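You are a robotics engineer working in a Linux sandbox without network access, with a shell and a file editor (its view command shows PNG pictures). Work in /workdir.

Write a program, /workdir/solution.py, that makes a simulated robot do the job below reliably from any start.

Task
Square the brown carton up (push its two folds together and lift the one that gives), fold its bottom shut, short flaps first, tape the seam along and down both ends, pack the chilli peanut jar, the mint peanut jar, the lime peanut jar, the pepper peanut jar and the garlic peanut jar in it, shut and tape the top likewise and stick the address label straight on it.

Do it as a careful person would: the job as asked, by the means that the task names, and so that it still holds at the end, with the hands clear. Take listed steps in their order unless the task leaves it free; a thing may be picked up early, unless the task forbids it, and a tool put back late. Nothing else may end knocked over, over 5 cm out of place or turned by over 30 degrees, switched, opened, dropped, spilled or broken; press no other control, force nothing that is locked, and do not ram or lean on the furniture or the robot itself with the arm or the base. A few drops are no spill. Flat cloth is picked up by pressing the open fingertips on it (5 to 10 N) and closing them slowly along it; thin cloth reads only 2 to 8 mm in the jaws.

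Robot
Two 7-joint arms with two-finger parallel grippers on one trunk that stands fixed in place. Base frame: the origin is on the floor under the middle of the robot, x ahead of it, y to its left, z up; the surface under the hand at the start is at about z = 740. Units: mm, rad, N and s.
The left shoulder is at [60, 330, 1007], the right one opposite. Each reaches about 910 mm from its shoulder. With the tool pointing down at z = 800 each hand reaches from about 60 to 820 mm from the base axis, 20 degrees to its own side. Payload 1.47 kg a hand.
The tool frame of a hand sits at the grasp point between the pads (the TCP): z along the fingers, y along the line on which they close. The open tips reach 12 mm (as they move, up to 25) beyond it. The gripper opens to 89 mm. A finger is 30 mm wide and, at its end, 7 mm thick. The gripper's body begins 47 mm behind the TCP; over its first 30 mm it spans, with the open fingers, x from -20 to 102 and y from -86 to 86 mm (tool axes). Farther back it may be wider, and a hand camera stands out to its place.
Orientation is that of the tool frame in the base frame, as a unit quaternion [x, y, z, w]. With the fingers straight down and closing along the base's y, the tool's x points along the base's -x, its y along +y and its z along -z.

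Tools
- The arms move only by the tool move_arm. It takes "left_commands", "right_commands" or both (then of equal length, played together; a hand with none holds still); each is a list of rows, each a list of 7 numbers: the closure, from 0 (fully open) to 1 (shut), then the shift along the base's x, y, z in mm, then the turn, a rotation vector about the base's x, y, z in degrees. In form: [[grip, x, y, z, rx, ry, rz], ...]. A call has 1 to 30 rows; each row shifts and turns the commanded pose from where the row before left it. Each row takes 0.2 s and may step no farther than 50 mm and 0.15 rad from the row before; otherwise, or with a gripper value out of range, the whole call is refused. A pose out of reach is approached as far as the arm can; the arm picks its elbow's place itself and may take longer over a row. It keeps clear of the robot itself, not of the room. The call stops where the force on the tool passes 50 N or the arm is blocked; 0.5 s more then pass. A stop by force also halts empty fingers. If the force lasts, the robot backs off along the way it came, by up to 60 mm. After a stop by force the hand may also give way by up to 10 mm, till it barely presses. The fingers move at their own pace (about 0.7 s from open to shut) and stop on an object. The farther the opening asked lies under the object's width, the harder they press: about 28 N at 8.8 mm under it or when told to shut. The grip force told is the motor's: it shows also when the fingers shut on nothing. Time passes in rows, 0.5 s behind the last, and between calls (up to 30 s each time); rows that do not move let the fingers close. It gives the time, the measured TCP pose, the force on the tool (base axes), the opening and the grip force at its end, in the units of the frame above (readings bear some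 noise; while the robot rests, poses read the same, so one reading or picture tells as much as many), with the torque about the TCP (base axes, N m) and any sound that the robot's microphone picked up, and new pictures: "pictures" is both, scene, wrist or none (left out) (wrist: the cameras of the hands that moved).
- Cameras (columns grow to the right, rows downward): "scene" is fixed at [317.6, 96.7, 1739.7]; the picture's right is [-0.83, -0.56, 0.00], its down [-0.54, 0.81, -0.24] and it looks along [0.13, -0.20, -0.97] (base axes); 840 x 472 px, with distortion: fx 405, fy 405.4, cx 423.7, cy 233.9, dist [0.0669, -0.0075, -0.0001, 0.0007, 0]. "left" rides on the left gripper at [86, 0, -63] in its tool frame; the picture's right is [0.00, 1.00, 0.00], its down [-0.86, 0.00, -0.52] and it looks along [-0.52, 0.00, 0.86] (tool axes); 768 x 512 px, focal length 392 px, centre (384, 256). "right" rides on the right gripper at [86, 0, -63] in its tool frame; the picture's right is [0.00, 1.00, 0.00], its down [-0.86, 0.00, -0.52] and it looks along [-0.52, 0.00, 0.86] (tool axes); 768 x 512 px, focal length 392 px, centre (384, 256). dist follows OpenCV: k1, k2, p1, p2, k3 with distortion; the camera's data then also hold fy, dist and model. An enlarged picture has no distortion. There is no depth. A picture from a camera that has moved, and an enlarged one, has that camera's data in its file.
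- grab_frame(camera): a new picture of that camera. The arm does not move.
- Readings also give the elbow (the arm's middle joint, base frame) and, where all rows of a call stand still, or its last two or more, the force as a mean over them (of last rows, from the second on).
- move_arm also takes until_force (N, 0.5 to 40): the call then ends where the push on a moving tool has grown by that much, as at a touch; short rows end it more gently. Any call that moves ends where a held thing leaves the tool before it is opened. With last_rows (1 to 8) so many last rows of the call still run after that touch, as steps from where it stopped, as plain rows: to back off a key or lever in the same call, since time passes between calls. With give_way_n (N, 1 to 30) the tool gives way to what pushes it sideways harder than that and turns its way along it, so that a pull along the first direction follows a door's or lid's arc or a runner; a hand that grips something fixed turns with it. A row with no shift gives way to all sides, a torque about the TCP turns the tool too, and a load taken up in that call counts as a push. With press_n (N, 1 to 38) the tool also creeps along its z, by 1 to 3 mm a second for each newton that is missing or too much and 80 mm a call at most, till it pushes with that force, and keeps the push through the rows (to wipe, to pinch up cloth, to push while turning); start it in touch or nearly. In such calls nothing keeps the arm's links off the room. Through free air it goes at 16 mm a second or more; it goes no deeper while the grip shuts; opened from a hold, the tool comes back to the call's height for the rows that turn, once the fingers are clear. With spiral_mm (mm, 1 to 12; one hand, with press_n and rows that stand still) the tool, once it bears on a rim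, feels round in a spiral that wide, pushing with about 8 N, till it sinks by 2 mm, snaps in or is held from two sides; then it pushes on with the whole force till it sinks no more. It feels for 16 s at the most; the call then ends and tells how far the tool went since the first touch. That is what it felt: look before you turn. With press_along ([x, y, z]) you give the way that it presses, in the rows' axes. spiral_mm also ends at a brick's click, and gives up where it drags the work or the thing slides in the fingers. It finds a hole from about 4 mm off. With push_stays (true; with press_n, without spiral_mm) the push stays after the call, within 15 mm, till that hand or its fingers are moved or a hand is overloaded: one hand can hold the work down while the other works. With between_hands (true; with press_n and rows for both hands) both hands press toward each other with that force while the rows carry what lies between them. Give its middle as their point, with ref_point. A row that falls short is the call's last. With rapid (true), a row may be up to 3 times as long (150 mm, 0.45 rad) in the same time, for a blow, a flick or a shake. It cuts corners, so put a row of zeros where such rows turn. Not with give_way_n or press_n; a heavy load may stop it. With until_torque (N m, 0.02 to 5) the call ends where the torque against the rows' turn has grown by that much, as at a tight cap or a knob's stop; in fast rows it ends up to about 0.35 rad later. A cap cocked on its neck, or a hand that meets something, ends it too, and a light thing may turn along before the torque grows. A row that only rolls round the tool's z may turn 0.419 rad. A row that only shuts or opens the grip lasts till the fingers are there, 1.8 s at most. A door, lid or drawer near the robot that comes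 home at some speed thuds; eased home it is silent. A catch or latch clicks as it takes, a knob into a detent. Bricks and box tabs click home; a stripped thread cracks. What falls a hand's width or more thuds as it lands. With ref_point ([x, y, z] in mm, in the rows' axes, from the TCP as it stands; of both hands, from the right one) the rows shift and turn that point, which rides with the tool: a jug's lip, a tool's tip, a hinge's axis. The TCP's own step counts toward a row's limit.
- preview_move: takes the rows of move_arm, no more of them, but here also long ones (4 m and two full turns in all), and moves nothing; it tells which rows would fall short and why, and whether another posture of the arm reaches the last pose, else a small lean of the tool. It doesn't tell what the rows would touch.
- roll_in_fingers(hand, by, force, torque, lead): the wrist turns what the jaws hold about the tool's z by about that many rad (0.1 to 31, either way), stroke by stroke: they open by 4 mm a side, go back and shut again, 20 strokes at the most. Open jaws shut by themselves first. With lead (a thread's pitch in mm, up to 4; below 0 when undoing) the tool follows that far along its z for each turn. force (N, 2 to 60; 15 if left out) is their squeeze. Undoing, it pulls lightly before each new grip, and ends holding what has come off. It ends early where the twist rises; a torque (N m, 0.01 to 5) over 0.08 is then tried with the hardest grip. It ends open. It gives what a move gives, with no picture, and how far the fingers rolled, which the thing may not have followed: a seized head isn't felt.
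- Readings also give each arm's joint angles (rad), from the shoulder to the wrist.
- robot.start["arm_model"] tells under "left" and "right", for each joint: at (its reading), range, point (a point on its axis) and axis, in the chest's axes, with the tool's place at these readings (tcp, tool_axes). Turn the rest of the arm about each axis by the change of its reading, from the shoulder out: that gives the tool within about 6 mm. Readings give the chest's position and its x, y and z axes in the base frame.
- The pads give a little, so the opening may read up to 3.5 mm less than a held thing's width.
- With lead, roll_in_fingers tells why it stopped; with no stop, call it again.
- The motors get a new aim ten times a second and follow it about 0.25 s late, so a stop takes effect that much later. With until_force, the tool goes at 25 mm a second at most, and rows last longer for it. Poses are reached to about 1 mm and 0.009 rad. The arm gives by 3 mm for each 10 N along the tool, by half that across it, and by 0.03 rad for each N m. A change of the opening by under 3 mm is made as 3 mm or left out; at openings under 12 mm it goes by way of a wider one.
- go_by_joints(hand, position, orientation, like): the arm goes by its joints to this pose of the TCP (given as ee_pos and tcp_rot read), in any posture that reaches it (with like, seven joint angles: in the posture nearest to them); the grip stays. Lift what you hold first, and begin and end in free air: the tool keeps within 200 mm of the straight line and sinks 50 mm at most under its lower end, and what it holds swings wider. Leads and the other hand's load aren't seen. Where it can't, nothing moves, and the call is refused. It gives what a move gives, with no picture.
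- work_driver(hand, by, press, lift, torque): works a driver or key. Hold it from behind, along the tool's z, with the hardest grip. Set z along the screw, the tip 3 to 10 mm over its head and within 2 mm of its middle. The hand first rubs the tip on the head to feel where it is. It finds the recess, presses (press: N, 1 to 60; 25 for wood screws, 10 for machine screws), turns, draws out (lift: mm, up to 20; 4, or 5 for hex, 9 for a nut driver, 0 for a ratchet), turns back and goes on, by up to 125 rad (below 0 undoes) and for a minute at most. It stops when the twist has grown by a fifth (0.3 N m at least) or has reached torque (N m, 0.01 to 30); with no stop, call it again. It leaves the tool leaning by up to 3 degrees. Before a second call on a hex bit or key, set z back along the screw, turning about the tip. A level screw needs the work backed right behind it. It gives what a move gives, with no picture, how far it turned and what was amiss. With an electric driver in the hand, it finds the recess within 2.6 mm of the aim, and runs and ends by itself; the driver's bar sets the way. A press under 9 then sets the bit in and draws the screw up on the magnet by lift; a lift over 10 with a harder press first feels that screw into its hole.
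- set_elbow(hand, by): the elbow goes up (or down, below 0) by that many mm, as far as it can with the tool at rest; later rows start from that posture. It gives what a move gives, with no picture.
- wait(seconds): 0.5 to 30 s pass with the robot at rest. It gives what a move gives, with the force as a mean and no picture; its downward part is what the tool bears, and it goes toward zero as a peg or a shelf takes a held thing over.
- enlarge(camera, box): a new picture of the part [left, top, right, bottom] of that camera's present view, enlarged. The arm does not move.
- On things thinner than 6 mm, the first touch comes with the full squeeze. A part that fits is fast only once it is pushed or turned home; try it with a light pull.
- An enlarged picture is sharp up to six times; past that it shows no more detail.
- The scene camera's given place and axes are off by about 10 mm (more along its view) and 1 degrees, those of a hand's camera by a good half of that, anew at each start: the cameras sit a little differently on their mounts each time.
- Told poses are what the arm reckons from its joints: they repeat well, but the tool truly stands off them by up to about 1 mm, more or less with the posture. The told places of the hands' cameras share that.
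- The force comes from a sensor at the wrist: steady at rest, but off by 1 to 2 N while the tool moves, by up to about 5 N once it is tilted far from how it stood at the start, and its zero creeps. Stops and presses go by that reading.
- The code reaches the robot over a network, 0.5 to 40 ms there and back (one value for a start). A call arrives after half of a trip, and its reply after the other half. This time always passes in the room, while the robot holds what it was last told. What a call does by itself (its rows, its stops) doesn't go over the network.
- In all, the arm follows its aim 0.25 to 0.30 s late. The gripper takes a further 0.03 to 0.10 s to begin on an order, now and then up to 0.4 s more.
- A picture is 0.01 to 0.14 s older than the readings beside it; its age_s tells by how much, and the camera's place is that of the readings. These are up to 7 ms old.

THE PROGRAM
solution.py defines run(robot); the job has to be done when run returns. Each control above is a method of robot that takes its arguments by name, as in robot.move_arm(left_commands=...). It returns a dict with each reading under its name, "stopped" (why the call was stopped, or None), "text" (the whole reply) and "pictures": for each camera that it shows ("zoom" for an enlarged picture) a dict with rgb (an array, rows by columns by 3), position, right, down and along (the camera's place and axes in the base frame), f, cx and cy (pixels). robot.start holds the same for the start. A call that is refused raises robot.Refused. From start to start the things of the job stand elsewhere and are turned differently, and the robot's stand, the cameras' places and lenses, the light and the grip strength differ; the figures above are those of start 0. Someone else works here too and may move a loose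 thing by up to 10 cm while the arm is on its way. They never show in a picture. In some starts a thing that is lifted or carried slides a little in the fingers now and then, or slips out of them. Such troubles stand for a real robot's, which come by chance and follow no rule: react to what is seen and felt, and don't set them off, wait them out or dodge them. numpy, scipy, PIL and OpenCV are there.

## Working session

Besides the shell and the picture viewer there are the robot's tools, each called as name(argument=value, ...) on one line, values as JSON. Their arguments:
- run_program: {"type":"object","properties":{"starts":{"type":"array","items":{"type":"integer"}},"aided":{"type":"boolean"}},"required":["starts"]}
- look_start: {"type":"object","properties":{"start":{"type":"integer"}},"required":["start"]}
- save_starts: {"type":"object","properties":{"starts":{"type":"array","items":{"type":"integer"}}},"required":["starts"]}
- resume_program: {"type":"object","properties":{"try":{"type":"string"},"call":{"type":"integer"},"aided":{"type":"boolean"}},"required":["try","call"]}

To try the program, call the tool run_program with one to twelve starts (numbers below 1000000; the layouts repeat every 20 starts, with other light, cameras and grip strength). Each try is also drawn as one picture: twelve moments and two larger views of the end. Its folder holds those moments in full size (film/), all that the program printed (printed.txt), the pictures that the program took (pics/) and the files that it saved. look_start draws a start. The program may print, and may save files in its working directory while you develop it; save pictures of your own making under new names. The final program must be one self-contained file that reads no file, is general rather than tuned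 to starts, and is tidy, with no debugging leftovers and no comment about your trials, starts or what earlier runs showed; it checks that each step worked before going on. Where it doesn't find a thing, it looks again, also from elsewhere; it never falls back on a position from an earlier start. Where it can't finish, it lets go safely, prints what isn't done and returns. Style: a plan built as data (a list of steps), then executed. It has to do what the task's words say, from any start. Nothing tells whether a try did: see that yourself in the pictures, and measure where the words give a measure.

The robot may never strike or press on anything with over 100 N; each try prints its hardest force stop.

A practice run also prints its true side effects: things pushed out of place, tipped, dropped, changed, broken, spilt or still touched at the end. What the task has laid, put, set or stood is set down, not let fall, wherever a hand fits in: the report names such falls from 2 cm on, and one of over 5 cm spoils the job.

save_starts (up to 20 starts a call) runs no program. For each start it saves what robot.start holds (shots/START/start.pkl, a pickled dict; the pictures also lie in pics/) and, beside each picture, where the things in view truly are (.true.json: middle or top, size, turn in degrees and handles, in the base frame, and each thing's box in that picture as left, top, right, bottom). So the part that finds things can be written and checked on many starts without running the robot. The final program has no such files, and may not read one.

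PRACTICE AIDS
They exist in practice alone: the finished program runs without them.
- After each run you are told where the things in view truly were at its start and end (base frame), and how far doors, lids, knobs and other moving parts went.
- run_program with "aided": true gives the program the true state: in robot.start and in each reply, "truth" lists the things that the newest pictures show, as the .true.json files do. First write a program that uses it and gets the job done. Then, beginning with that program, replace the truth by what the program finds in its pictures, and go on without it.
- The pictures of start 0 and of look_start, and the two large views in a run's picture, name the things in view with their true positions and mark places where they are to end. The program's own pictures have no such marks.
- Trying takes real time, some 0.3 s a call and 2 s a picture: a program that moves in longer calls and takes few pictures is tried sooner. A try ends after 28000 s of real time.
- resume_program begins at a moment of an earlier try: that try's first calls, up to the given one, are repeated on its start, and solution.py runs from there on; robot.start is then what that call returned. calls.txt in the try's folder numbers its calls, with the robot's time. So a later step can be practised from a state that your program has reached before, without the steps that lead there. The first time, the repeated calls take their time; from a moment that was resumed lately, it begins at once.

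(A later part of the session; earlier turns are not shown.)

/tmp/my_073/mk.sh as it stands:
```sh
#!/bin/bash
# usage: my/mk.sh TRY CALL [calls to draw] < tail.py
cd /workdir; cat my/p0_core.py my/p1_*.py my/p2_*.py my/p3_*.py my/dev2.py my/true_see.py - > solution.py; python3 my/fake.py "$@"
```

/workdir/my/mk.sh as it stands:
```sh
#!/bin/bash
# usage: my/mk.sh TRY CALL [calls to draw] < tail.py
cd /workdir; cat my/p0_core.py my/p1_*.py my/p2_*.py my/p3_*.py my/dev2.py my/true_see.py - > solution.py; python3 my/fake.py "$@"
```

resume_program(try="073_start42", call=256, aided=true)

```text
start 42: the program ran to its end; ended at 659 s after 100 calls; force stops 0; side effects: none; picture: runs/078_start42/film.png
truly, at the start (base frame, mm): brown carton middle [467.0, -127.0, 742.0], turned -84.0 degrees; chilli peanut jar middle [382.0, 171.0, 788.0], turned -105.0 degrees; brown carton inside top [422.0, -132.0, 838.0], turned -84.0 degrees; mint peanut jar middle [418.0, 74.0, 788.0], turned -96.0 degrees; lime peanut jar middle [473.0, 161.0, 788.0], turned -87.0 degrees; pepper peanut jar middle [509.0, 65.0, 788.0], turned -105.0 degrees; garlic peanut jar middle [565.0, 151.0, 788.0], turned -96.0 degrees; address label middle [697.0, 82.0, 815.0], turned -84.0 degrees; jar board middle [468.0, 115.0, 745.0], turned -96.0 degrees; brown carton left bottom flap middle [370.0, -118.0, 749.0], turned to 0.0 degrees (shut 90.0, open 0.0); brown carton front bottom flap middle [368.0, -138.0, 742.0], turned to 0.0 degrees (shut 90.0, open 0.0); brown carton left wall middle [464.0, -107.0, 749.0], turned to 2.0 degrees (shut 90.0, open 0.0); brown carton back bottom flap middle [389.0, -327.0, 752.0], turned to 0.0 degrees (shut 90.0, open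 0.0); brown carton left top flap middle [559.0, -97.0, 749.0], turned to 0.0 degrees (shut 90.0, open 0.0); brown carton front top flap middle [565.0, -117.0, 742.0], turned to 0.0 degrees (shut 90.0, open 0.0); label feeder middle [723.0, 85.0, 777.0], turned -84.0 degrees
truly, at the end (base frame, mm): brown carton middle [342.0, -174.0, 792.0], turned 108.0 degrees; chilli peanut jar middle [459.0, -210.0, 785.0], turned -115.0 degrees; mint peanut jar middle [436.0, -139.0, 785.0], turned -138.0 degrees; lime peanut jar middle [417.0, -80.0, 785.0], turned 21.0 degrees; pepper peanut jar middle [501.0, -152.0, 785.0], turned 79.0 degrees; garlic peanut jar middle [396.0, -185.0, 785.0], turned -103.0 degrees; address label middle [697.0, 82.0, 815.0], turned -84.0 degrees; brown carton front top flap middle [343.0, -174.0, 891.0], turned to 1.2 degrees (shut 90.0, open 0.0); brown carton left top flap middle [470.0, -251.0, 887.0], turned to -0.0 degrees (shut 90.0, open 0.0); brown carton back top flap middle [523.0, -107.0, 891.0], turned to 1.2 degrees (shut 90.0, open 0.0); brown carton right top flap middle [396.0, -30.0, 887.0], turned to -0.0 degrees (shut 90.0, open 0.0); brown carton left wall middle [470.0, -251.0, 792.0], turned to 88.0 degrees (shut 90.0, open 0.0); brown carton back wall middle [524.0, -107.0, 792.0], turned to 92.0 degrees (shut 90.0, open 0.0); brown carton right wall middle [396.0, -30.0, 792.0], turned to 88.0 degrees (shut 90.0, open 0.0); brown carton front bottom flap middle [388.0, -159.0, 742.0], turned to 90.1 degrees (shut 90.0, open 0.0); brown carton left bottom flap middle [453.0, -206.0, 745.0], turned to 89.8 degrees (shut 90.0, open 0.0)
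truly, parts that move: brown carton left bottom flap turns from 90 (shut) to 0 (open) degrees: 0 at the start, 0 to 89.8 on the way, 89.8 at the end; brown carton front bottom flap turns from 90 (shut) to 0 (open) degrees: 0 at the start, 0 to 90.1 on the way, 90.1 at the end; brown carton left wall turns from 90 (shut) to 0 (open) degrees: 2 at the start, 2 to 88 on the way, 88 at the end; brown carton back bottom flap turns from 90 (shut) to 0 (open) degrees: 0 at the start, 0 to 90.1 on the way, 90.1 at the end; brown carton left top flap turns from 90 (shut) to 0 (open) degrees: 0 at the start, 0 to 0 on the way, -0 at the end; brown carton front top flap turns from 90 (shut) to 0 (open) degrees: 0 at the start, 0 to 1.2 on the way, 1.2 at the end; brown carton right top flap turns from 90 (shut) to 0 (open) degrees: -0 at the start, -0 to -0 on the way, -0 at the end; brown carton back top flap turns from 90 (shut) to 0 (open) degrees: 1.2 at the start, 1.2 to 1.2 on the way, 1.2 at the end
```

```bash
cd /workdir; grep -E "lifted|touch l|grip|refused|fallen" runs/078_start42/log.txt | cut -c1-130; rm -rf /tmp/my_078; cp -r my /tmp/my_078; my/mk.sh 0 0 </dev/null | tail -1
```

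```text
[16] see fallen pepper jar [569.1  73.9 745. ] -173.7 fit 0.62 moved 92 err [1.1 0.9 0. ] -173.7 4.2s
[16] see fallen pepper jar [564.5 191.  745. ] -95.8 fit -0.63 moved 176 err [ -3.5 118.    0. ] -95.8 4.1s
   grip (33.0, 18, -15) -2.930285464432618
[20] see fallen pepper jar [573.8  73.9 745. ] -174.2 fit -0.92 moved 5 err [-5.9 -0.3  0. ] -0.5 0.3s
[22] see fallen pepper jar [570.8  74.2 745. ] -173.3 fit 0.86 moved 2 err [-2.9 -0.9  0. ] 0.4 0.3s
[26] lifted 18.0 l p[553.3  72.5 798.8] F[ 0.3  0.2 -1.1] w51.6
[31] touch l p[615.3 345.7 767.9] F[-0.   0.2  0.8] w51.6
[36] see fallen pepper jar [604.6 334.1 740. ] 31.5 fit 0.57 moved 5 err [ 0.8 -1.6  0. ] -3.5 0.4s
[40] lifted 19.0 l p[602.9 332.3 792.8] F[-0.1  0.2 -1. ] w51.9
[44] touch l p[550.  300.1 779.5] F[ 0.1 -0.1  0.1] w51.3
[70] lifted 16.6 l p[541.1 298.8 807.2] F[-0.2  0.2 -0.8] w51.6
[77] touch l p[ 499.9 -152.4  794.6] F[0.2 0.3 0.9] w51.6
[89] lifted 16.3 l p[565.3 152.3 817.5] F[ 0.2 -0.1 -1. ] w51.6
[96] touch l p[ 396.5 -185.4  794.3] F[ 0.  -0.4  0.8] w51.6
dry ok 423 calls 692 s {'left': array([-0. , -0. ,  0.4,  2.6, -0.9, -0.4,  2.2]), 'right': array([ 0.2, -0. ,  0.1,  2. , -0. ,  1.2,  1. ])}
```

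run_program(starts=[41,16,19,22,23,24,25,26,28,29,31,34], aided=true)

```text
start 41: the program ran to its end; ended at 805 s after 438 calls; force stops 0; side effects: none; picture: runs/079_start41/film.png
truly, at the start (base frame, mm): brown carton middle [506.0, -117.0, 742.0], turned -86.0 degrees; chilli peanut jar middle [387.0, 189.0, 788.0], turned -108.0 degrees; brown carton inside top [462.0, -119.0, 838.0], turned -86.0 degrees; mint peanut jar middle [418.0, 91.0, 788.0], turned -99.0 degrees; lime peanut jar middle [478.0, 175.0, 788.0], turned -90.0 degrees; pepper peanut jar middle [509.0, 77.0, 788.0], turned -108.0 degrees; garlic peanut jar middle [569.0, 161.0, 788.0], turned -99.0 degrees; address label middle [690.0, 71.0, 815.0], turned -91.0 degrees; brown carton left bottom flap middle [410.0, -103.0, 749.0], turned to 0.0 degrees (shut 90.0, open 0.0); brown carton front bottom flap middle [408.0, -123.0, 742.0], turned to 0.0 degrees (shut 90.0, open 0.0); brown carton left wall middle [505.0, -97.0, 749.0], turned to 2.0 degrees (shut 90.0, open 0.0); jar board middle [471.0, 129.0, 745.0], turned -99.0 degrees; brown carton left top flap middle [600.0, -90.0, 749.0], turned to 0.0 degrees (shut 90.0, open 0.0); brown carton back bottom flap middle [420.0, -312.0, 752.0], turned to 0.0 degrees (shut 90.0, open 0.0); brown carton back wall middle [519.0, -306.0, 752.0], turned to 178.0 degrees (shut 90.0, open 0.0); brown carton front top flap middle [605.0, -110.0, 742.0], turned to 0.0 degrees (shut 90.0, open 0.0)
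truly, at the end (base frame, mm): brown carton middle [449.0, -219.0, 792.0], turned 137.0 degrees; address label middle [484.0, -179.0, 845.0], turned -133.0 degrees; brown carton front top flap middle [482.0, -184.0, 843.0], turned to 90.2 degrees (shut 90.0, open 0.0); brown carton left top flap middle [562.0, -194.0, 839.0], turned to 89.9 degrees (shut 90.0, open 0.0); brown carton back top flap middle [544.0, -109.0, 843.0], turned to 90.2 degrees (shut 90.0, open 0.0); brown carton right top flap middle [464.0, -98.0, 839.0], turned to 89.9 degrees (shut 90.0, open 0.0); brown carton right wall middle [427.0, -67.0, 792.0], turned to 88.0 degrees (shut 90.0, open 0.0); brown carton left wall middle [598.0, -226.0, 792.0], turned to 88.0 degrees (shut 90.0, open 0.0); brown carton back wall middle [576.0, -74.0, 792.0], turned to 92.0 degrees (shut 90.0, open 0.0); jar board middle [471.0, 129.0, 745.0], turned -99.0 degrees; label feeder middle [716.0, 70.0, 777.0], turned -91.0 degrees; leaflet middle [873.0, -242.0, 873.0], turned -95.0 degrees; red tape gun middle [494.0, -540.0, 769.0], turned -6.0 degrees
truly, parts that move: brown carton left bottom flap turns from 90 (shut) to 0 (open) degrees: 0 at the start, -0.2 to 90 on the way, 89.8 at the end; brown carton front bottom flap turns from 90 (shut) to 0 (open) degrees: 0 at the start, -5.3 to 90.3 on the way, 90 at the end; brown carton left wall turns from 90 (shut) to 0 (open) degrees: 2 at the start, 2 to 127.6 on the way, 88 at the end; brown carton left top flap turns from 90 (shut) to 0 (open) degrees: 0 at the start, 0 to 91.1 on the way, 89.9 at the end; brown carton back bottom flap turns from 90 (shut) to 0 (open) degrees: 0 at the start, -4.7 to 90.3 on the way, 90 at the end; brown carton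 back wall turns from 90 (shut) to 0 (open) degrees: 178 at the start, 52.4 to 178 on the way, 92 at the end; brown carton front top flap turns from 90 (shut) to 0 (open) degrees: 0 at the start, -0.4 to 90.3 on the way, 90.2 at the end; brown carton back top flap turns from 90 (shut) to 0 (open) degrees: 0 at the start, 0 to 90.3 on the way, 90.2 at the end

start 16: the program ran to its end; ended at 806 s after 442 calls; force stops 0; side effects: none; picture: runs/079_start16/film.png
truly, at the start (base frame, mm): brown carton middle [475.0, -125.0, 742.0], turned -90.0 degrees; chilli peanut jar middle [373.0, 166.0, 788.0], turned -99.0 degrees; brown carton inside top [430.0, -125.0, 838.0], turned -90.0 degrees; mint peanut jar middle [419.0, 74.0, 788.0], turned -90.0 degrees; lime peanut jar middle [465.0, 166.0, 788.0], turned -81.0 degrees; pepper peanut jar middle [511.0, 74.0, 788.0], turned -99.0 degrees; garlic peanut jar middle [557.0, 166.0, 788.0], turned -90.0 degrees; address label middle [669.0, 85.0, 815.0], turned -90.0 degrees; brown carton left bottom flap middle [380.0, -105.0, 749.0], turned to 0.0 degrees (shut 90.0, open 0.0); brown carton front bottom flap middle [376.0, -125.0, 742.0], turned to 0.0 degrees (shut 90.0, open 0.0); brown carton left wall middle [475.0, -105.0, 749.0], turned to 2.0 degrees (shut 90.0, open 0.0); jar board middle [465.0, 120.0, 745.0], turned -90.0 degrees; brown carton left top flap middle [570.0, -105.0, 749.0], turned to 0.0 degrees (shut 90.0, open 0.0); brown carton front top flap middle [574.0, -125.0, 742.0], turned to 0.0 degrees (shut 90.0, open 0.0); brown carton back bottom flap middle [376.0, -315.0, 752.0], turned to 0.0 degrees (shut 90.0, open 0.0); brown carton back wall middle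 [475.0, -315.0, 752.0], turned to 178.0 degrees (shut 90.0, open 0.0)
truly, at the end (base frame, mm): brown carton middle [446.0, -222.0, 792.0], turned 137.0 degrees; address label middle [477.0, -179.0, 845.0], turned -134.0 degrees; brown carton front top flap middle [479.0, -187.0, 843.0], turned to 90.2 degrees (shut 90.0, open 0.0); brown carton left top flap middle [559.0, -197.0, 839.0], turned to 89.9 degrees (shut 90.0, open 0.0); brown carton back top flap middle [541.0, -112.0, 843.0], turned to 90.2 degrees (shut 90.0, open 0.0); brown carton right top flap middle [461.0, -101.0, 839.0], turned to 89.9 degrees (shut 90.0, open 0.0); brown carton right wall middle [425.0, -70.0, 792.0], turned to 88.0 degrees (shut 90.0, open 0.0); brown carton left wall middle [595.0, -229.0, 792.0], turned to 88.0 degrees (shut 90.0, open 0.0); brown carton back wall middle [574.0, -76.0, 792.0], turned to 92.0 degrees (shut 90.0, open 0.0); jar board middle [465.0, 120.0, 745.0], turned -90.0 degrees; label feeder middle [695.0, 85.0, 777.0], turned -90.0 degrees; leaflet middle [845.0, -220.0, 873.0], turned -90.0 degrees; red tape gun middle [514.0, -536.0, 769.0], turned -1.0 degrees
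truly, parts that move: brown carton left bottom flap turns from 90 (shut) to 0 (open) degrees: 0 at the start, 0 to 90 on the way, 89.8 at the end; brown carton front bottom flap turns from 90 (shut) to 0 (open) degrees: 0 at the start, -6.7 to 90.3 on the way, 90 at the end; brown carton left wall turns from 90 (shut) to 0 (open) degrees: 2 at the start, 2 to 128.4 on the way, 88 at the end; brown carton left top flap turns from 90 (shut) to 0 (open) degrees: 0 at the start, 0 to 91.1 on the way, 89.9 at the end; brown carton front top flap turns from 90 (shut) to 0 (open) degrees: 0 at the start, -0.3 to 90.3 on the way, 90.2 at the end; brown carton back bottom flap turns from 90 (shut) to 0 (open) degrees: 0 at the start, -6.3 to 90.3 on the way, 90 at the end; brown carton back wall turns from 90 (shut) to 0 (open) degrees: 178 at the start, 51.6 to 178 on the way, 92 at the end; brown carton back top flap turns from 90 (shut) to 0 (open) degrees: 0 at the start, 0 to 90.3 on the way, 90.2 at the end

start 19: the program ran to its end; ended at 108 s after 59 calls; force stops 0; side effects: none; picture: runs/079_start19/film.png
truly, at the start (base frame, mm): brown carton middle [475.0, -125.0, 742.0], turned -90.0 degrees; chilli peanut jar middle [373.0, 166.0, 788.0], turned -99.0 degrees; brown carton inside top [430.0, -125.0, 838.0], turned -90.0 degrees; mint peanut jar middle [419.0, 74.0, 788.0], turned -90.0 degrees; lime peanut jar middle [465.0, 166.0, 788.0], turned -81.0 degrees; pepper peanut jar middle [511.0, 74.0, 788.0], turned -99.0 degrees; garlic peanut jar middle [557.0, 166.0, 788.0], turned -90.0 degrees; address label middle [669.0, 85.0, 815.0], turned -90.0 degrees; brown carton left bottom flap middle [380.0, -105.0, 749.0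], turned to 0.0 degrees (shut 90.0, open 0.0); brown carton front bottom flap middle [376.0, -125.0, 742.0], turned to 0.0 degrees (shut 90.0, open 0.0); jar board middle [465.0, 120.0, 745.0], turned -90.0 degrees; brown carton left wall middle [475.0, -105.0, 749.0], turned to 2.0 degrees (shut 90.0, open 0.0); brown carton back bottom flap middle [376.0, -315.0, 752.0], turned to 0.0 degrees (shut 90.0, open 0.0); brown carton left top flap middle [570.0, -105.0, 749.0], turned to 0.0 degrees (shut 90.0, open 0.0); brown carton back wall middle [475.0, -315.0, 752.0], turned to 178.0 degrees (shut 90.0, open 0.0); brown carton front top flap middle [574.0, -125.0, 742.0], turned to 0.0 degrees (shut 90.0, open 0.0)
truly, at the end (base frame, mm): brown carton middle [475.0, -43.0, 788.0], turned -90.0 degrees; chilli peanut jar middle [373.0, 166.0, 788.0], turned -99.0 degrees; brown carton inside top [431.0, -81.0, 876.0], turned -90.0 degrees; mint peanut jar middle [419.0, 75.0, 788.0], turned -90.0 degrees; lime peanut jar middle [465.0, 166.0, 788.0], turned -81.0 degrees; pepper peanut jar middle [511.0, 74.0, 788.0], turned -99.0 degrees; garlic peanut jar middle [557.0, 166.0, 788.0], turned -90.0 degrees; address label middle [669.0, 85.0, 815.0], turned -90.0 degrees; brown carton left wall middle [475.0, -33.0, 837.0], turned to 23.4 degrees (shut 90.0, open 0.0); brown carton left top flap middle [570.0, -33.0, 837.0], turned to 0.2 degrees (shut 90.0, open 0.0); brown carton left bottom flap middle [380.0, -33.0, 837.0], turned to 0.3 degrees (shut 90.0, open 0.0); brown carton back wall middle [475.0, -234.0, 791.0], turned to 156.6 degrees (shut 90.0, open 0.0); brown carton front top flap middle [574.0, -43.0, 787.0], turned to -0.1 degrees (shut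 90.0, open 0.0); brown carton front bottom flap middle [376.0, -42.0, 787.0], turned to -0.1 degrees (shut 90.0, open 0.0); brown carton back bottom flap middle [376.0, -234.0, 791.0], turned to 0.0 degrees (shut 90.0, open 0.0); brown carton back top flap middle [574.0, -234.0, 791.0], turned to -0.0 degrees (shut 90.0, open 0.0)
truly, parts that move: brown carton left bottom flap turns from 90 (shut) to 0 (open) degrees: 0 at the start, 0 to 0.3 on the way, 0.3 at the end; brown carton front bottom flap turns from 90 (shut) to 0 (open) degrees: 0 at the start, -0.1 to 0 on the way, -0.1 at the end; brown carton left wall turns from 90 (shut) to 0 (open) degrees: 2 at the start, 2 to 94.2 on the way, 23.4 at the end; brown carton back bottom flap turns from 90 (shut) to 0 (open) degrees: 0 at the start, 0 to 0 on the way, 0 at the end; brown carton left top flap turns from 90 (shut) to 0 (open) degrees: 0 at the start, 0 to 0.2 on the way, 0.2 at the end; brown carton back wall turns from 90 (shut) to 0 (open) degrees: 178 at the start, 85.8 to 178 on the way, 156.6 at the end; brown carton front top flap turns from 90 (shut) to 0 (open) degrees: 0 at the start, -0.1 to 0 on the way, -0.1 at the end; brown carton back top flap turns from 90 (shut) to 0 (open) degrees: 0 at the start, 0 to 0 on the way, -0 at the end

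start 22: the program ran to its end; ended at 813 s after 437 calls; force stops 0; side effects: none; picture: runs/079_start22/film.png
truly, at the start (base frame, mm): brown carton middle [467.0, -127.0, 742.0], turned -84.0 degrees; chilli peanut jar middle [382.0, 170.0, 788.0], turned -105.0 degrees; brown carton inside top [422.0, -132.0, 838.0], turned -84.0 degrees; mint peanut jar middle [418.0, 74.0, 788.0], turned -96.0 degrees; lime peanut jar middle [473.0, 161.0, 788.0], turned -87.0 degrees; pepper peanut jar middle [509.0, 64.0, 788.0], turned -105.0 degrees; garlic peanut jar middle [565.0, 151.0, 788.0], turned -96.0 degrees; address label middle [697.0, 82.0, 815.0], turned -84.0 degrees; brown carton left bottom flap middle [370.0, -118.0, 749.0], turned to 0.0 degrees (shut 90.0, open 0.0); brown carton front bottom flap middle [368.0, -138.0, 742.0], turned to 0.0 degrees (shut 90.0, open 0.0); brown carton left wall middle [464.0, -107.0, 749.0], turned to 2.0 degrees (shut 90.0, open 0.0); brown carton left top flap middle [559.0, -97.0, 749.0], turned to 0.0 degrees (shut 90.0, open 0.0); brown carton front top flap middle [565.0, -117.0, 742.0], turned to 0.0 degrees (shut 90.0, open 0.0); brown carton back bottom flap middle [389.0, -327.0, 752.0], turned to 0.0 degrees (shut 90.0, open 0.0); jar board middle [468.0, 115.0, 745.0], turned -96.0 degrees; brown carton back wall middle [487.0, -316.0, 752.0], turned to 178.0 degrees (shut 90.0, open 0.0)
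truly, at the end (base frame, mm): brown carton middle [446.0, -221.0, 792.0], turned 137.0 degrees; address label middle [479.0, -180.0, 845.0], turned -134.0 degrees; brown carton front top flap middle [479.0, -186.0, 843.0], turned to 90.1 degrees (shut 90.0, open 0.0); brown carton left top flap middle [559.0, -196.0, 839.0], turned to 89.9 degrees (shut 90.0, open 0.0); brown carton back top flap middle [541.0, -111.0, 843.0], turned to 90.2 degrees (shut 90.0, open 0.0); brown carton right top flap middle [461.0, -100.0, 839.0], turned to 89.9 degrees (shut 90.0, open 0.0); brown carton right wall middle [424.0, -69.0, 792.0], turned to 88.1 degrees (shut 90.0, open 0.0); brown carton left wall middle [596.0, -228.0, 792.0], turned to 88.1 degrees (shut 90.0, open 0.0); brown carton back wall middle [574.0, -75.0, 792.0], turned to 91.9 degrees (shut 90.0, open 0.0); jar board middle [469.0, 115.0, 745.0], turned -96.0 degrees; label feeder middle [723.0, 84.0, 777.0], turned -84.0 degrees; leaflet middle [840.0, -219.0, 873.0], turned -90.0 degrees; red tape gun middle [501.0, -505.0, 769.0], turned 13.0 degrees
truly, parts that move: brown carton left bottom flap turns from 90 (shut) to 0 (open) degrees: 0 at the start, 0 to 90 on the way, 89.8 at the end; brown carton front bottom flap turns from 90 (shut) to 0 (open) degrees: 0 at the start, -4.5 to 90.3 on the way, 90 at the end; brown carton left wall turns from 90 (shut) to 0 (open) degrees: 2 at the start, 2 to 128 on the way, 88.1 at the end; brown carton left top flap turns from 90 (shut) to 0 (open) degrees: 0 at the start, -0.3 to 91.4 on the way, 89.9 at the end; brown carton front top flap turns from 90 (shut) to 0 (open) degrees: 0 at the start, -1.4 to 90.3 on the way, 90.1 at the end; brown carton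 back bottom flap turns from 90 (shut) to 0 (open) degrees: 0 at the start, -4.1 to 90.3 on the way, 90 at the end; brown carton back wall turns from 90 (shut) to 0 (open) degrees: 178 at the start, 52 to 178 on the way, 91.9 at the end; brown carton back top flap turns from 90 (shut) to 0 (open) degrees: 0 at the start, 0 to 90.3 on the way, 90.2 at the end

start 23: the program ran to its end; ended at 212 s after 114 calls; force stops 0; side effects: none; picture: runs/079_start23/film.png
truly, at the start (base frame, mm): brown carton middle [448.0, -146.0, 742.0], turned -100.0 degrees; chilli peanut jar middle [373.0, 166.0, 788.0], turned -99.0 degrees; brown carton inside top [404.0, -138.0, 838.0], turned -100.0 degrees; mint peanut jar middle [419.0, 74.0, 788.0], turned -90.0 degrees; lime peanut jar middle [465.0, 166.0, 788.0], turned -81.0 degrees; pepper peanut jar middle [511.0, 74.0, 788.0], turned -99.0 degrees; garlic peanut jar middle [557.0, 166.0, 788.0], turned -90.0 degrees; address label middle [683.0, 87.0, 815.0], turned -87.0 degrees; brown carton left wall middle [452.0, -127.0, 749.0], turned to 2.0 degrees (shut 90.0, open 0.0); brown carton left bottom flap middle [358.0, -110.0, 749.0], turned to 0.0 degrees (shut 90.0, open 0.0); brown carton left top flap middle [545.0, -144.0, 749.0], turned to 0.0 degrees (shut 90.0, open 0.0); jar board middle [465.0, 120.0, 745.0], turned -90.0 degrees; brown carton front bottom flap middle [351.0, -129.0, 742.0], turned to 0.0 degrees (shut 90.0, open 0.0); brown carton front top flap middle [545.0, -164.0, 742.0], turned to 0.0 degrees (shut 90.0, open 0.0); brown carton back wall middle [414.0, -333.0, 752.0], turned to 178.0 degrees (shut 90.0, open 0.0); brown carton back bottom flap middle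 [317.0, -315.0, 752.0], turned to 0.0 degrees (shut 90.0, open 0.0)
truly, at the end (base frame, mm): brown carton middle [579.0, -77.0, 886.0], turned 133.0 degrees; chilli peanut jar middle [373.0, 166.0, 788.0], turned -99.0 degrees; brown carton inside top [509.0, -143.0, 931.0], turned 133.0 degrees; mint peanut jar middle [419.0, 74.0, 788.0], turned -90.0 degrees; lime peanut jar middle [465.0, 166.0, 788.0], turned -81.0 degrees; pepper peanut jar middle [511.0, 74.0, 788.0], turned -99.0 degrees; garlic peanut jar middle [557.0, 166.0, 788.0], turned -90.0 degrees; address label middle [683.0, 87.0, 815.0], turned -87.0 degrees; brown carton back bottom flap middle [462.0, -179.0, 966.0], turned to 52.9 degrees (shut 90.0, open 0.0); brown carton right bottom flap middle [459.0, -92.0, 934.0], turned to 88.9 degrees (shut 90.0, open 0.0); brown carton front bottom flap middle [551.0, -103.0, 966.0], turned to 52.9 degrees (shut 90.0, open 0.0); brown carton right wall middle [427.0, -56.0, 886.0], turned to 88.3 degrees (shut 90.0, open 0.0); brown carton left bottom flap middle [554.0, -190.0, 934.0], turned to 88.9 degrees (shut 90.0, open 0.0); brown carton back wall middle [434.0, -205.0, 886.0], turned to 91.7 degrees (shut 90.0, open 0.0); brown carton left wall middle [586.0, -227.0, 886.0], turned to 88.3 degrees (shut 90.0, open 0.0); brown carton back top flap middle [434.0, -205.0, 788.0], turned to 0.5 degrees (shut 90.0, open 0.0)
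truly, parts that move: brown carton left wall turns from 90 (shut) to 0 (open) degrees: 2 at the start, 2 to 128.1 on the way, 88.3 at the end; brown carton left bottom flap turns from 90 (shut) to 0 (open) degrees: 0 at the start, -0.4 to 90 on the way, 88.9 at the end; brown carton left top flap turns from 90 (shut) to 0 (open) degrees: 0 at the start, 0 to 0.1 on the way, 0.1 at the end; brown carton front bottom flap turns from 90 (shut) to 0 (open) degrees: 0 at the start, -6.2 to 90.2 on the way, 52.9 at the end; brown carton front top flap turns from 90 (shut) to 0 (open) degrees: 0 at the start, -1.1 to 0.2 on the way, -0.1 at the end; brown carton back wall turns from 90 (shut) to 0 (open) degrees: 178 at the start, 51.9 to 178 on the way, 91.7 at the end; brown carton back bottom flap turns from 90 (shut) to 0 (open) degrees: 0 at the start, -5.9 to 90.2 on the way, 52.9 at the end; brown carton back top flap turns from 90 (shut) to 0 (open) degrees: 0 at the start, 0 to 2.9 on the way, 0.5 at the end

start 24: the program ran to its end; ended at 806 s after 429 calls; force stops 0; side effects: none; picture: runs/079_start24/film.png
truly, at the start (base frame, mm): brown carton middle [490.0, -135.0, 742.0], turned -79.0 degrees; chilli peanut jar middle [372.0, 177.0, 788.0], turned -105.0 degrees; brown carton inside top [446.0, -143.0, 838.0], turned -79.0 degrees; mint peanut jar middle [409.0, 81.0, 788.0], turned -96.0 degrees; lime peanut jar middle [464.0, 168.0, 788.0], turned -87.0 degrees; pepper peanut jar middle [501.0, 72.0, 788.0], turned -105.0 degrees; garlic peanut jar middle [556.0, 159.0, 788.0], turned -96.0 degrees; address label middle [681.0, 124.0, 815.0], turned -91.0 degrees; jar board middle [459.0, 122.0, 745.0], turned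 -96.0 degrees; brown carton left bottom flap middle [393.0, -133.0, 749.0], turned to 0.0 degrees (shut 90.0, open 0.0); brown carton front bottom flap middle [393.0, -154.0, 742.0], turned to 0.0 degrees (shut 90.0, open 0.0); brown carton left wall middle [486.0, -115.0, 749.0], turned to 2.0 degrees (shut 90.0, open 0.0); label feeder middle [707.0, 123.0, 777.0], turned -91.0 degrees; brown carton left top flap middle [579.0, -98.0, 749.0], turned to 0.0 degrees (shut 90.0, open 0.0); brown carton back bottom flap middle [428.0, -340.0, 752.0], turned to 0.0 degrees (shut 90.0, open 0.0); brown carton front top flap middle [587.0, -117.0, 742.0], turned to 0.0 degrees (shut 90.0, open 0.0)
truly, at the end (base frame, mm): brown carton middle [447.0, -222.0, 792.0], turned 137.0 degrees; address label middle [479.0, -181.0, 845.0], turned -133.0 degrees; brown carton front top flap middle [480.0, -187.0, 843.0], turned to 90.2 degrees (shut 90.0, open 0.0); brown carton left top flap middle [560.0, -197.0, 839.0], turned to 89.9 degrees (shut 90.0, open 0.0); brown carton back top flap middle [542.0, -111.0, 843.0], turned to 90.2 degrees (shut 90.0, open 0.0); brown carton right top flap middle [461.0, -101.0, 839.0], turned to 89.9 degrees (shut 90.0, open 0.0); brown carton right wall middle [425.0, -69.0, 792.0], turned to 88.1 degrees (shut 90.0, open 0.0); brown carton left wall middle [597.0, -228.0, 792.0], turned to 88.1 degrees (shut 90.0, open 0.0); brown carton back wall middle [574.0, -76.0, 792.0], turned to 91.9 degrees (shut 90.0, open 0.0); jar board middle [459.0, 122.0, 745.0], turned -96.0 degrees; label feeder middle [707.0, 123.0, 777.0], turned -91.0 degrees; leaflet middle [863.0, -219.0, 873.0], turned -83.0 degrees; red tape gun middle [496.0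, -513.0, 769.0], turned -24.0 degrees
truly, parts that move: brown carton left bottom flap turns from 90 (shut) to 0 (open) degrees: 0 at the start, 0 to 90.1 on the way, 89.8 at the end; brown carton front bottom flap turns from 90 (shut) to 0 (open) degrees: 0 at the start, -4.3 to 90.3 on the way, 90 at the end; brown carton left wall turns from 90 (shut) to 0 (open) degrees: 2 at the start, 2 to 128 on the way, 88.1 at the end; brown carton left top flap turns from 90 (shut) to 0 (open) degrees: 0 at the start, -0.3 to 91 on the way, 89.9 at the end; brown carton back bottom flap turns from 90 (shut) to 0 (open) degrees: 0 at the start, -3.7 to 90.3 on the way, 90 at the end; brown carton front top flap turns from 90 (shut) to 0 (open) degrees: 0 at the start, -0.5 to 90.3 on the way, 90.2 at the end; brown carton back wall turns from 90 (shut) to 0 (open) degrees: 178 at the start, 52 to 178 on the way, 91.9 at the end; brown carton back top flap turns from 90 (shut) to 0 (open) degrees: 0 at the start, 0 to 90.3 on the way, 90.2 at the end

start 25: the program ran to its end; ended at 746 s after 398 calls; force stops 0; side effects: none; picture: runs/079_start25/film.png
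truly, at the start (base frame, mm): brown carton middle [506.0, -149.0, 742.0], turned -85.0 degrees; chilli peanut jar middle [363.0, 168.0, 788.0], turned -98.0 degrees; brown carton inside top [462.0, -153.0, 838.0], turned -85.0 degrees; mint peanut jar middle [411.0, 77.0, 788.0], turned -89.0 degrees; lime peanut jar middle [455.0, 171.0, 788.0], turned -80.0 degrees; pepper peanut jar middle [503.0, 80.0, 788.0], turned -98.0 degrees; garlic peanut jar middle [547.0, 173.0, 788.0], turned -89.0 degrees; address label middle [696.0, 90.0, 815.0], turned -98.0 degrees; brown carton left bottom flap middle [410.0, -137.0, 749.0], turned to 0.0 degrees (shut 90.0, open 0.0); brown carton front bottom flap middle [408.0, -158.0, 742.0], turned to 0.0 degrees (shut 90.0, open 0.0); jar board middle [456.0, 125.0, 745.0], turned -89.0 degrees; brown carton left wall middle [505.0, -129.0, 749.0], turned to 2.0 degrees (shut 90.0, open 0.0); brown carton back bottom flap middle [424.0, -347.0, 752.0], turned to 0.0 degrees (shut 90.0, open 0.0); brown carton left top flap middle [599.0, -121.0, 749.0], turned to 0.0 degrees (shut 90.0, open 0.0); brown carton front top flap middle [605.0, -141.0, 742.0], turned to 0.0 degrees (shut 90.0, open 0.0); brown carton back wall middle [522.0, -339.0, 752.0], turned to 178.0 degrees (shut 90.0, open 0.0)
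truly, at the end (base frame, mm): brown carton middle [449.0, -218.0, 792.0], turned 137.0 degrees; address label middle [696.0, 90.0, 815.0], turned -98.0 degrees; red tape gun middle [509.0, -576.0, 769.0], turned 19.0 degrees; brown carton right top flap middle [465.0, -97.0, 839.0], turned to 90.0 degrees (shut 90.0, open 0.0); brown carton back top flap middle [544.0, -108.0, 843.0], turned to 90.2 degrees (shut 90.0, open 0.0); brown carton right wall middle [429.0, -65.0, 792.0], turned to 88.0 degrees (shut 90.0, open 0.0); brown carton back wall middle [578.0, -73.0, 792.0], turned to 92.0 degrees (shut 90.0, open 0.0); jar board middle [456.0, 125.0, 745.0], turned -89.0 degrees; brown carton front top flap middle [482.0, -183.0, 843.0], turned to 90.2 degrees (shut 90.0, open 0.0); napkin middle [457.0, -829.0, 755.0], its own corners [[482.0, -804.0, 740.0], [526.0, -864.0, 759.0], [471.0, -960.0, 741.0], [345.0, -739.0, 741.0]], 38% lying open; brown carton left top flap middle [562.0, -194.0, 839.0], turned to 90.0 degrees (shut 90.0, open 0.0); brown carton right bottom flap middle [465.0, -97.0, 745.0], turned to 89.8 degrees (shut 90.0, open 0.0); label feeder middle [722.0, 86.0, 777.0], turned -98.0 degrees; brown carton left wall middle [598.0, -226.0, 792.0], turned to 88.0 degrees (shut 90.0, open 0.0)
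truly, parts that move: brown carton left bottom flap turns from 90 (shut) to 0 (open) degrees: 0 at the start, -0.3 to 90 on the way, 89.8 at the end; brown carton front bottom flap turns from 90 (shut) to 0 (open) degrees: 0 at the start, -5.2 to 90.3 on the way, 90 at the end; brown carton left wall turns from 90 (shut) to 0 (open) degrees: 2 at the start, 2 to 128.6 on the way, 88 at the end; brown carton back bottom flap turns from 90 (shut) to 0 (open) degrees: 0 at the start, -4.7 to 90.3 on the way, 90 at the end; brown carton left top flap turns from 90 (shut) to 0 (open) degrees: 0 at the start, -0.4 to 91.3 on the way, 90 at the end; brown carton front top flap turns from 90 (shut) to 0 (open) degrees: 0 at the start, -0.2 to 90.3 on the way, 90.2 at the end; brown carton back wall turns from 90 (shut) to 0 (open) degrees: 178 at the start, 51.4 to 178 on the way, 92 at the end; brown carton back top flap turns from 90 (shut) to 0 (open) degrees: 0 at the start, 0 to 90.3 on the way, 90.2 at the end

start 26: the program ran to its end; ended at 773 s after 412 calls; force stops 0; side effects: none; picture: runs/079_start26/film.png
truly, at the start (base frame, mm): brown carton middle [448.0, -125.0, 742.0], turned -79.0 degrees; chilli peanut jar middle [353.0, 171.0, 788.0], turned -101.0 degrees; brown carton inside top [404.0, -133.0, 838.0], turned -79.0 degrees; mint peanut jar middle [395.0, 77.0, 788.0], turned -92.0 degrees; lime peanut jar middle [445.0, 168.0, 788.0], turned -83.0 degrees; pepper peanut jar middle [487.0, 74.0, 788.0], turned -101.0 degrees; garlic peanut jar middle [537.0, 164.0, 788.0], turned -92.0 degrees; address label middle [691.0, 98.0, 815.0], turned -87.0 degrees; jar board middle [443.0, 122.0, 745.0], turned -92.0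 degrees; brown carton left bottom flap middle [351.0, -123.0, 749.0], turned to 0.0 degrees (shut 90.0, open 0.0); brown carton left wall middle [444.0, -105.0, 749.0], turned to 2.0 degrees (shut 90.0, open 0.0); brown carton front bottom flap middle [351.0, -144.0, 742.0], turned to 0.0 degrees (shut 90.0, open 0.0); brown carton left top flap middle [538.0, -88.0, 749.0], turned to 0.0 degrees (shut 90.0, open 0.0); brown carton front top flap middle [545.0, -107.0, 742.0], turned to 0.0 degrees (shut 90.0, open 0.0); brown carton back bottom flap middle [386.0, -330.0, 752.0], turned to 0.0 degrees (shut 90.0, open 0.0); brown carton back wall middle [484.0, -312.0, 752.0], turned to 178.0 degrees (shut 90.0, open 0.0)
truly, at the end (base frame, mm): brown carton middle [449.0, -219.0, 792.0], turned 137.0 degrees; address label middle [482.0, -176.0, 845.0], turned -134.0 degrees; brown carton front top flap middle [482.0, -184.0, 843.0], turned to 90.2 degrees (shut 90.0, open 0.0); brown carton left top flap middle [562.0, -195.0, 839.0], turned to 89.9 degrees (shut 90.0, open 0.0); brown carton back top flap middle [544.0, -109.0, 843.0], turned to 90.2 degrees (shut 90.0, open 0.0); brown carton right top flap middle [464.0, -98.0, 839.0], turned to 89.9 degrees (shut 90.0, open 0.0); brown carton right wall middle [428.0, -66.0, 792.0], turned to 88.0 degrees (shut 90.0, open 0.0); brown carton left wall middle [598.0, -226.0, 792.0], turned to 88.0 degrees (shut 90.0, open 0.0); brown carton back wall middle [577.0, -74.0, 792.0], turned to 92.0 degrees (shut 90.0, open 0.0); jar board middle [443.0, 122.0, 745.0], turned -92.0 degrees; label feeder middle [717.0, 99.0, 777.0], turned -87.0 degrees; leaflet middle [841.0, -190.0, 873.0], turned -90.0 degrees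; red tape gun middle [471.0, -525.0, 769.0], turned 14.0 degrees
truly, parts that move: brown carton left bottom flap turns from 90 (shut) to 0 (open) degrees: 0 at the start, 0 to 90 on the way, 89.8 at the end; brown carton left wall turns from 90 (shut) to 0 (open) degrees: 2 at the start, 2 to 128.4 on the way, 88 at the end; brown carton front bottom flap turns from 90 (shut) to 0 (open) degrees: 0 at the start, -6.5 to 90.3 on the way, 90 at the end; brown carton left top flap turns from 90 (shut) to 0 (open) degrees: 0 at the start, -0.2 to 90.9 on the way, 89.9 at the end; brown carton front top flap turns from 90 (shut) to 0 (open) degrees: 0 at the start, -0.4 to 90.3 on the way, 90.2 at the end; brown carton back bottom flap turns from 90 (shut) to 0 (open) degrees: 0 at the start, -6.2 to 90.3 on the way, 90 at the end; brown carton back wall turns from 90 (shut) to 0 (open) degrees: 178 at the start, 51.6 to 178 on the way, 92 at the end; brown carton back top flap turns from 90 (shut) to 0 (open) degrees: 0 at the start, 0 to 90.3 on the way, 90.2 at the end

start 28: the program ran to its end; ended at 851 s after 459 calls; force stops 0; side effects: none; picture: runs/079_start28/film.png
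truly, at the start (base frame, mm): brown carton middle [444.0, -131.0, 742.0], turned -84.0 degrees; chilli peanut jar middle [347.0, 170.0, 788.0], turned -102.0 degrees; brown carton inside top [399.0, -135.0, 838.0], turned -84.0 degrees; mint peanut jar middle [389.0, 76.0, 788.0], turned -93.0 degrees; lime peanut jar middle [439.0, 166.0, 788.0], turned -84.0 degrees; pepper peanut jar middle [481.0, 72.0, 788.0], turned -102.0 degrees; garlic peanut jar middle [531.0, 162.0, 788.0], turned -93.0 degrees; address label middle [673.0, 81.0, 815.0], turned -96.0 degrees; brown carton left bottom flap middle [347.0, -120.0, 749.0], turned to 0.0 degrees (shut 90.0, open 0.0); brown carton front bottom flap middle [345.0, -141.0, 742.0], turned to 0.0 degrees (shut 90.0, open 0.0); brown carton left wall middle [442.0, -111.0, 749.0], turned to 2.0 degrees (shut 90.0, open 0.0); brown carton left top flap middle [536.0, -102.0, 749.0], turned to 0.0 degrees (shut 90.0, open 0.0); brown carton front top flap middle [542.0, -122.0, 742.0], turned to 0.0 degrees (shut 90.0, open 0.0); brown carton back bottom flap middle [364.0, -330.0, 752.0], turned to 0.0 degrees (shut 90.0, open 0.0); brown carton back wall middle [462.0, -320.0, 752.0], turned to 178.0 degrees (shut 90.0, open 0.0); jar board middle [437.0, 120.0, 745.0], turned -93.0 degrees
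truly, at the end (base frame, mm): brown carton middle [446.0, -221.0, 792.0], turned 137.0 degrees; address label middle [480.0, -182.0, 845.0], turned -133.0 degrees; brown carton front top flap middle [479.0, -186.0, 843.0], turned to 90.2 degrees (shut 90.0, open 0.0); brown carton left top flap middle [559.0, -196.0, 839.0], turned to 89.9 degrees (shut 90.0, open 0.0); brown carton back top flap middle [541.0, -111.0, 843.0], turned to 90.2 degrees (shut 90.0, open 0.0); brown carton right top flap middle [460.0, -101.0, 839.0], turned to 89.9 degrees (shut 90.0, open 0.0); brown carton right wall middle [424.0, -69.0, 792.0], turned to 88.0 degrees (shut 90.0, open 0.0); brown carton left wall middle [596.0, -228.0, 792.0], turned to 88.0 degrees (shut 90.0, open 0.0); brown carton back wall middle [573.0, -75.0, 792.0], turned to 92.0 degrees (shut 90.0, open 0.0); jar board middle [437.0, 120.0, 745.0], turned -93.0 degrees; label feeder middle [699.0, 78.0, 777.0], turned -96.0 degrees; red tape gun middle [512.0, -510.0, 769.0], turned 7.0 degrees; leaflet middle [870.0, -247.0, 873.0], turned -91.0 degrees
truly, parts that move: brown carton left bottom flap turns from 90 (shut) to 0 (open) degrees: 0 at the start, -0.4 to 90 on the way, 89.8 at the end; brown carton front bottom flap turns from 90 (shut) to 0 (open) degrees: 0 at the start, -3.8 to 90.3 on the way, 90 at the end; brown carton left wall turns from 90 (shut) to 0 (open) degrees: 2 at the start, 2 to 128.2 on the way, 88 at the end; brown carton left top flap turns from 90 (shut) to 0 (open) degrees: 0 at the start, -0.4 to 90.2 on the way, 89.9 at the end; brown carton front top flap turns from 90 (shut) to 0 (open) degrees: 0 at the start, -0.7 to 90.3 on the way, 90.2 at the end; brown carton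 back bottom flap turns from 90 (shut) to 0 (open) degrees: 0 at the start, -3.6 to 90.3 on the way, 90 at the end; brown carton back wall turns from 90 (shut) to 0 (open) degrees: 178 at the start, 51.8 to 178 on the way, 92 at the end; brown carton back top flap turns from 90 (shut) to 0 (open) degrees: 0 at the start, 0 to 90.3 on the way, 90.2 at the end

start 29: the program ran to its end; ended at 790 s after 425 calls; force stops 0; side effects: none; picture: runs/079_start29/film.png
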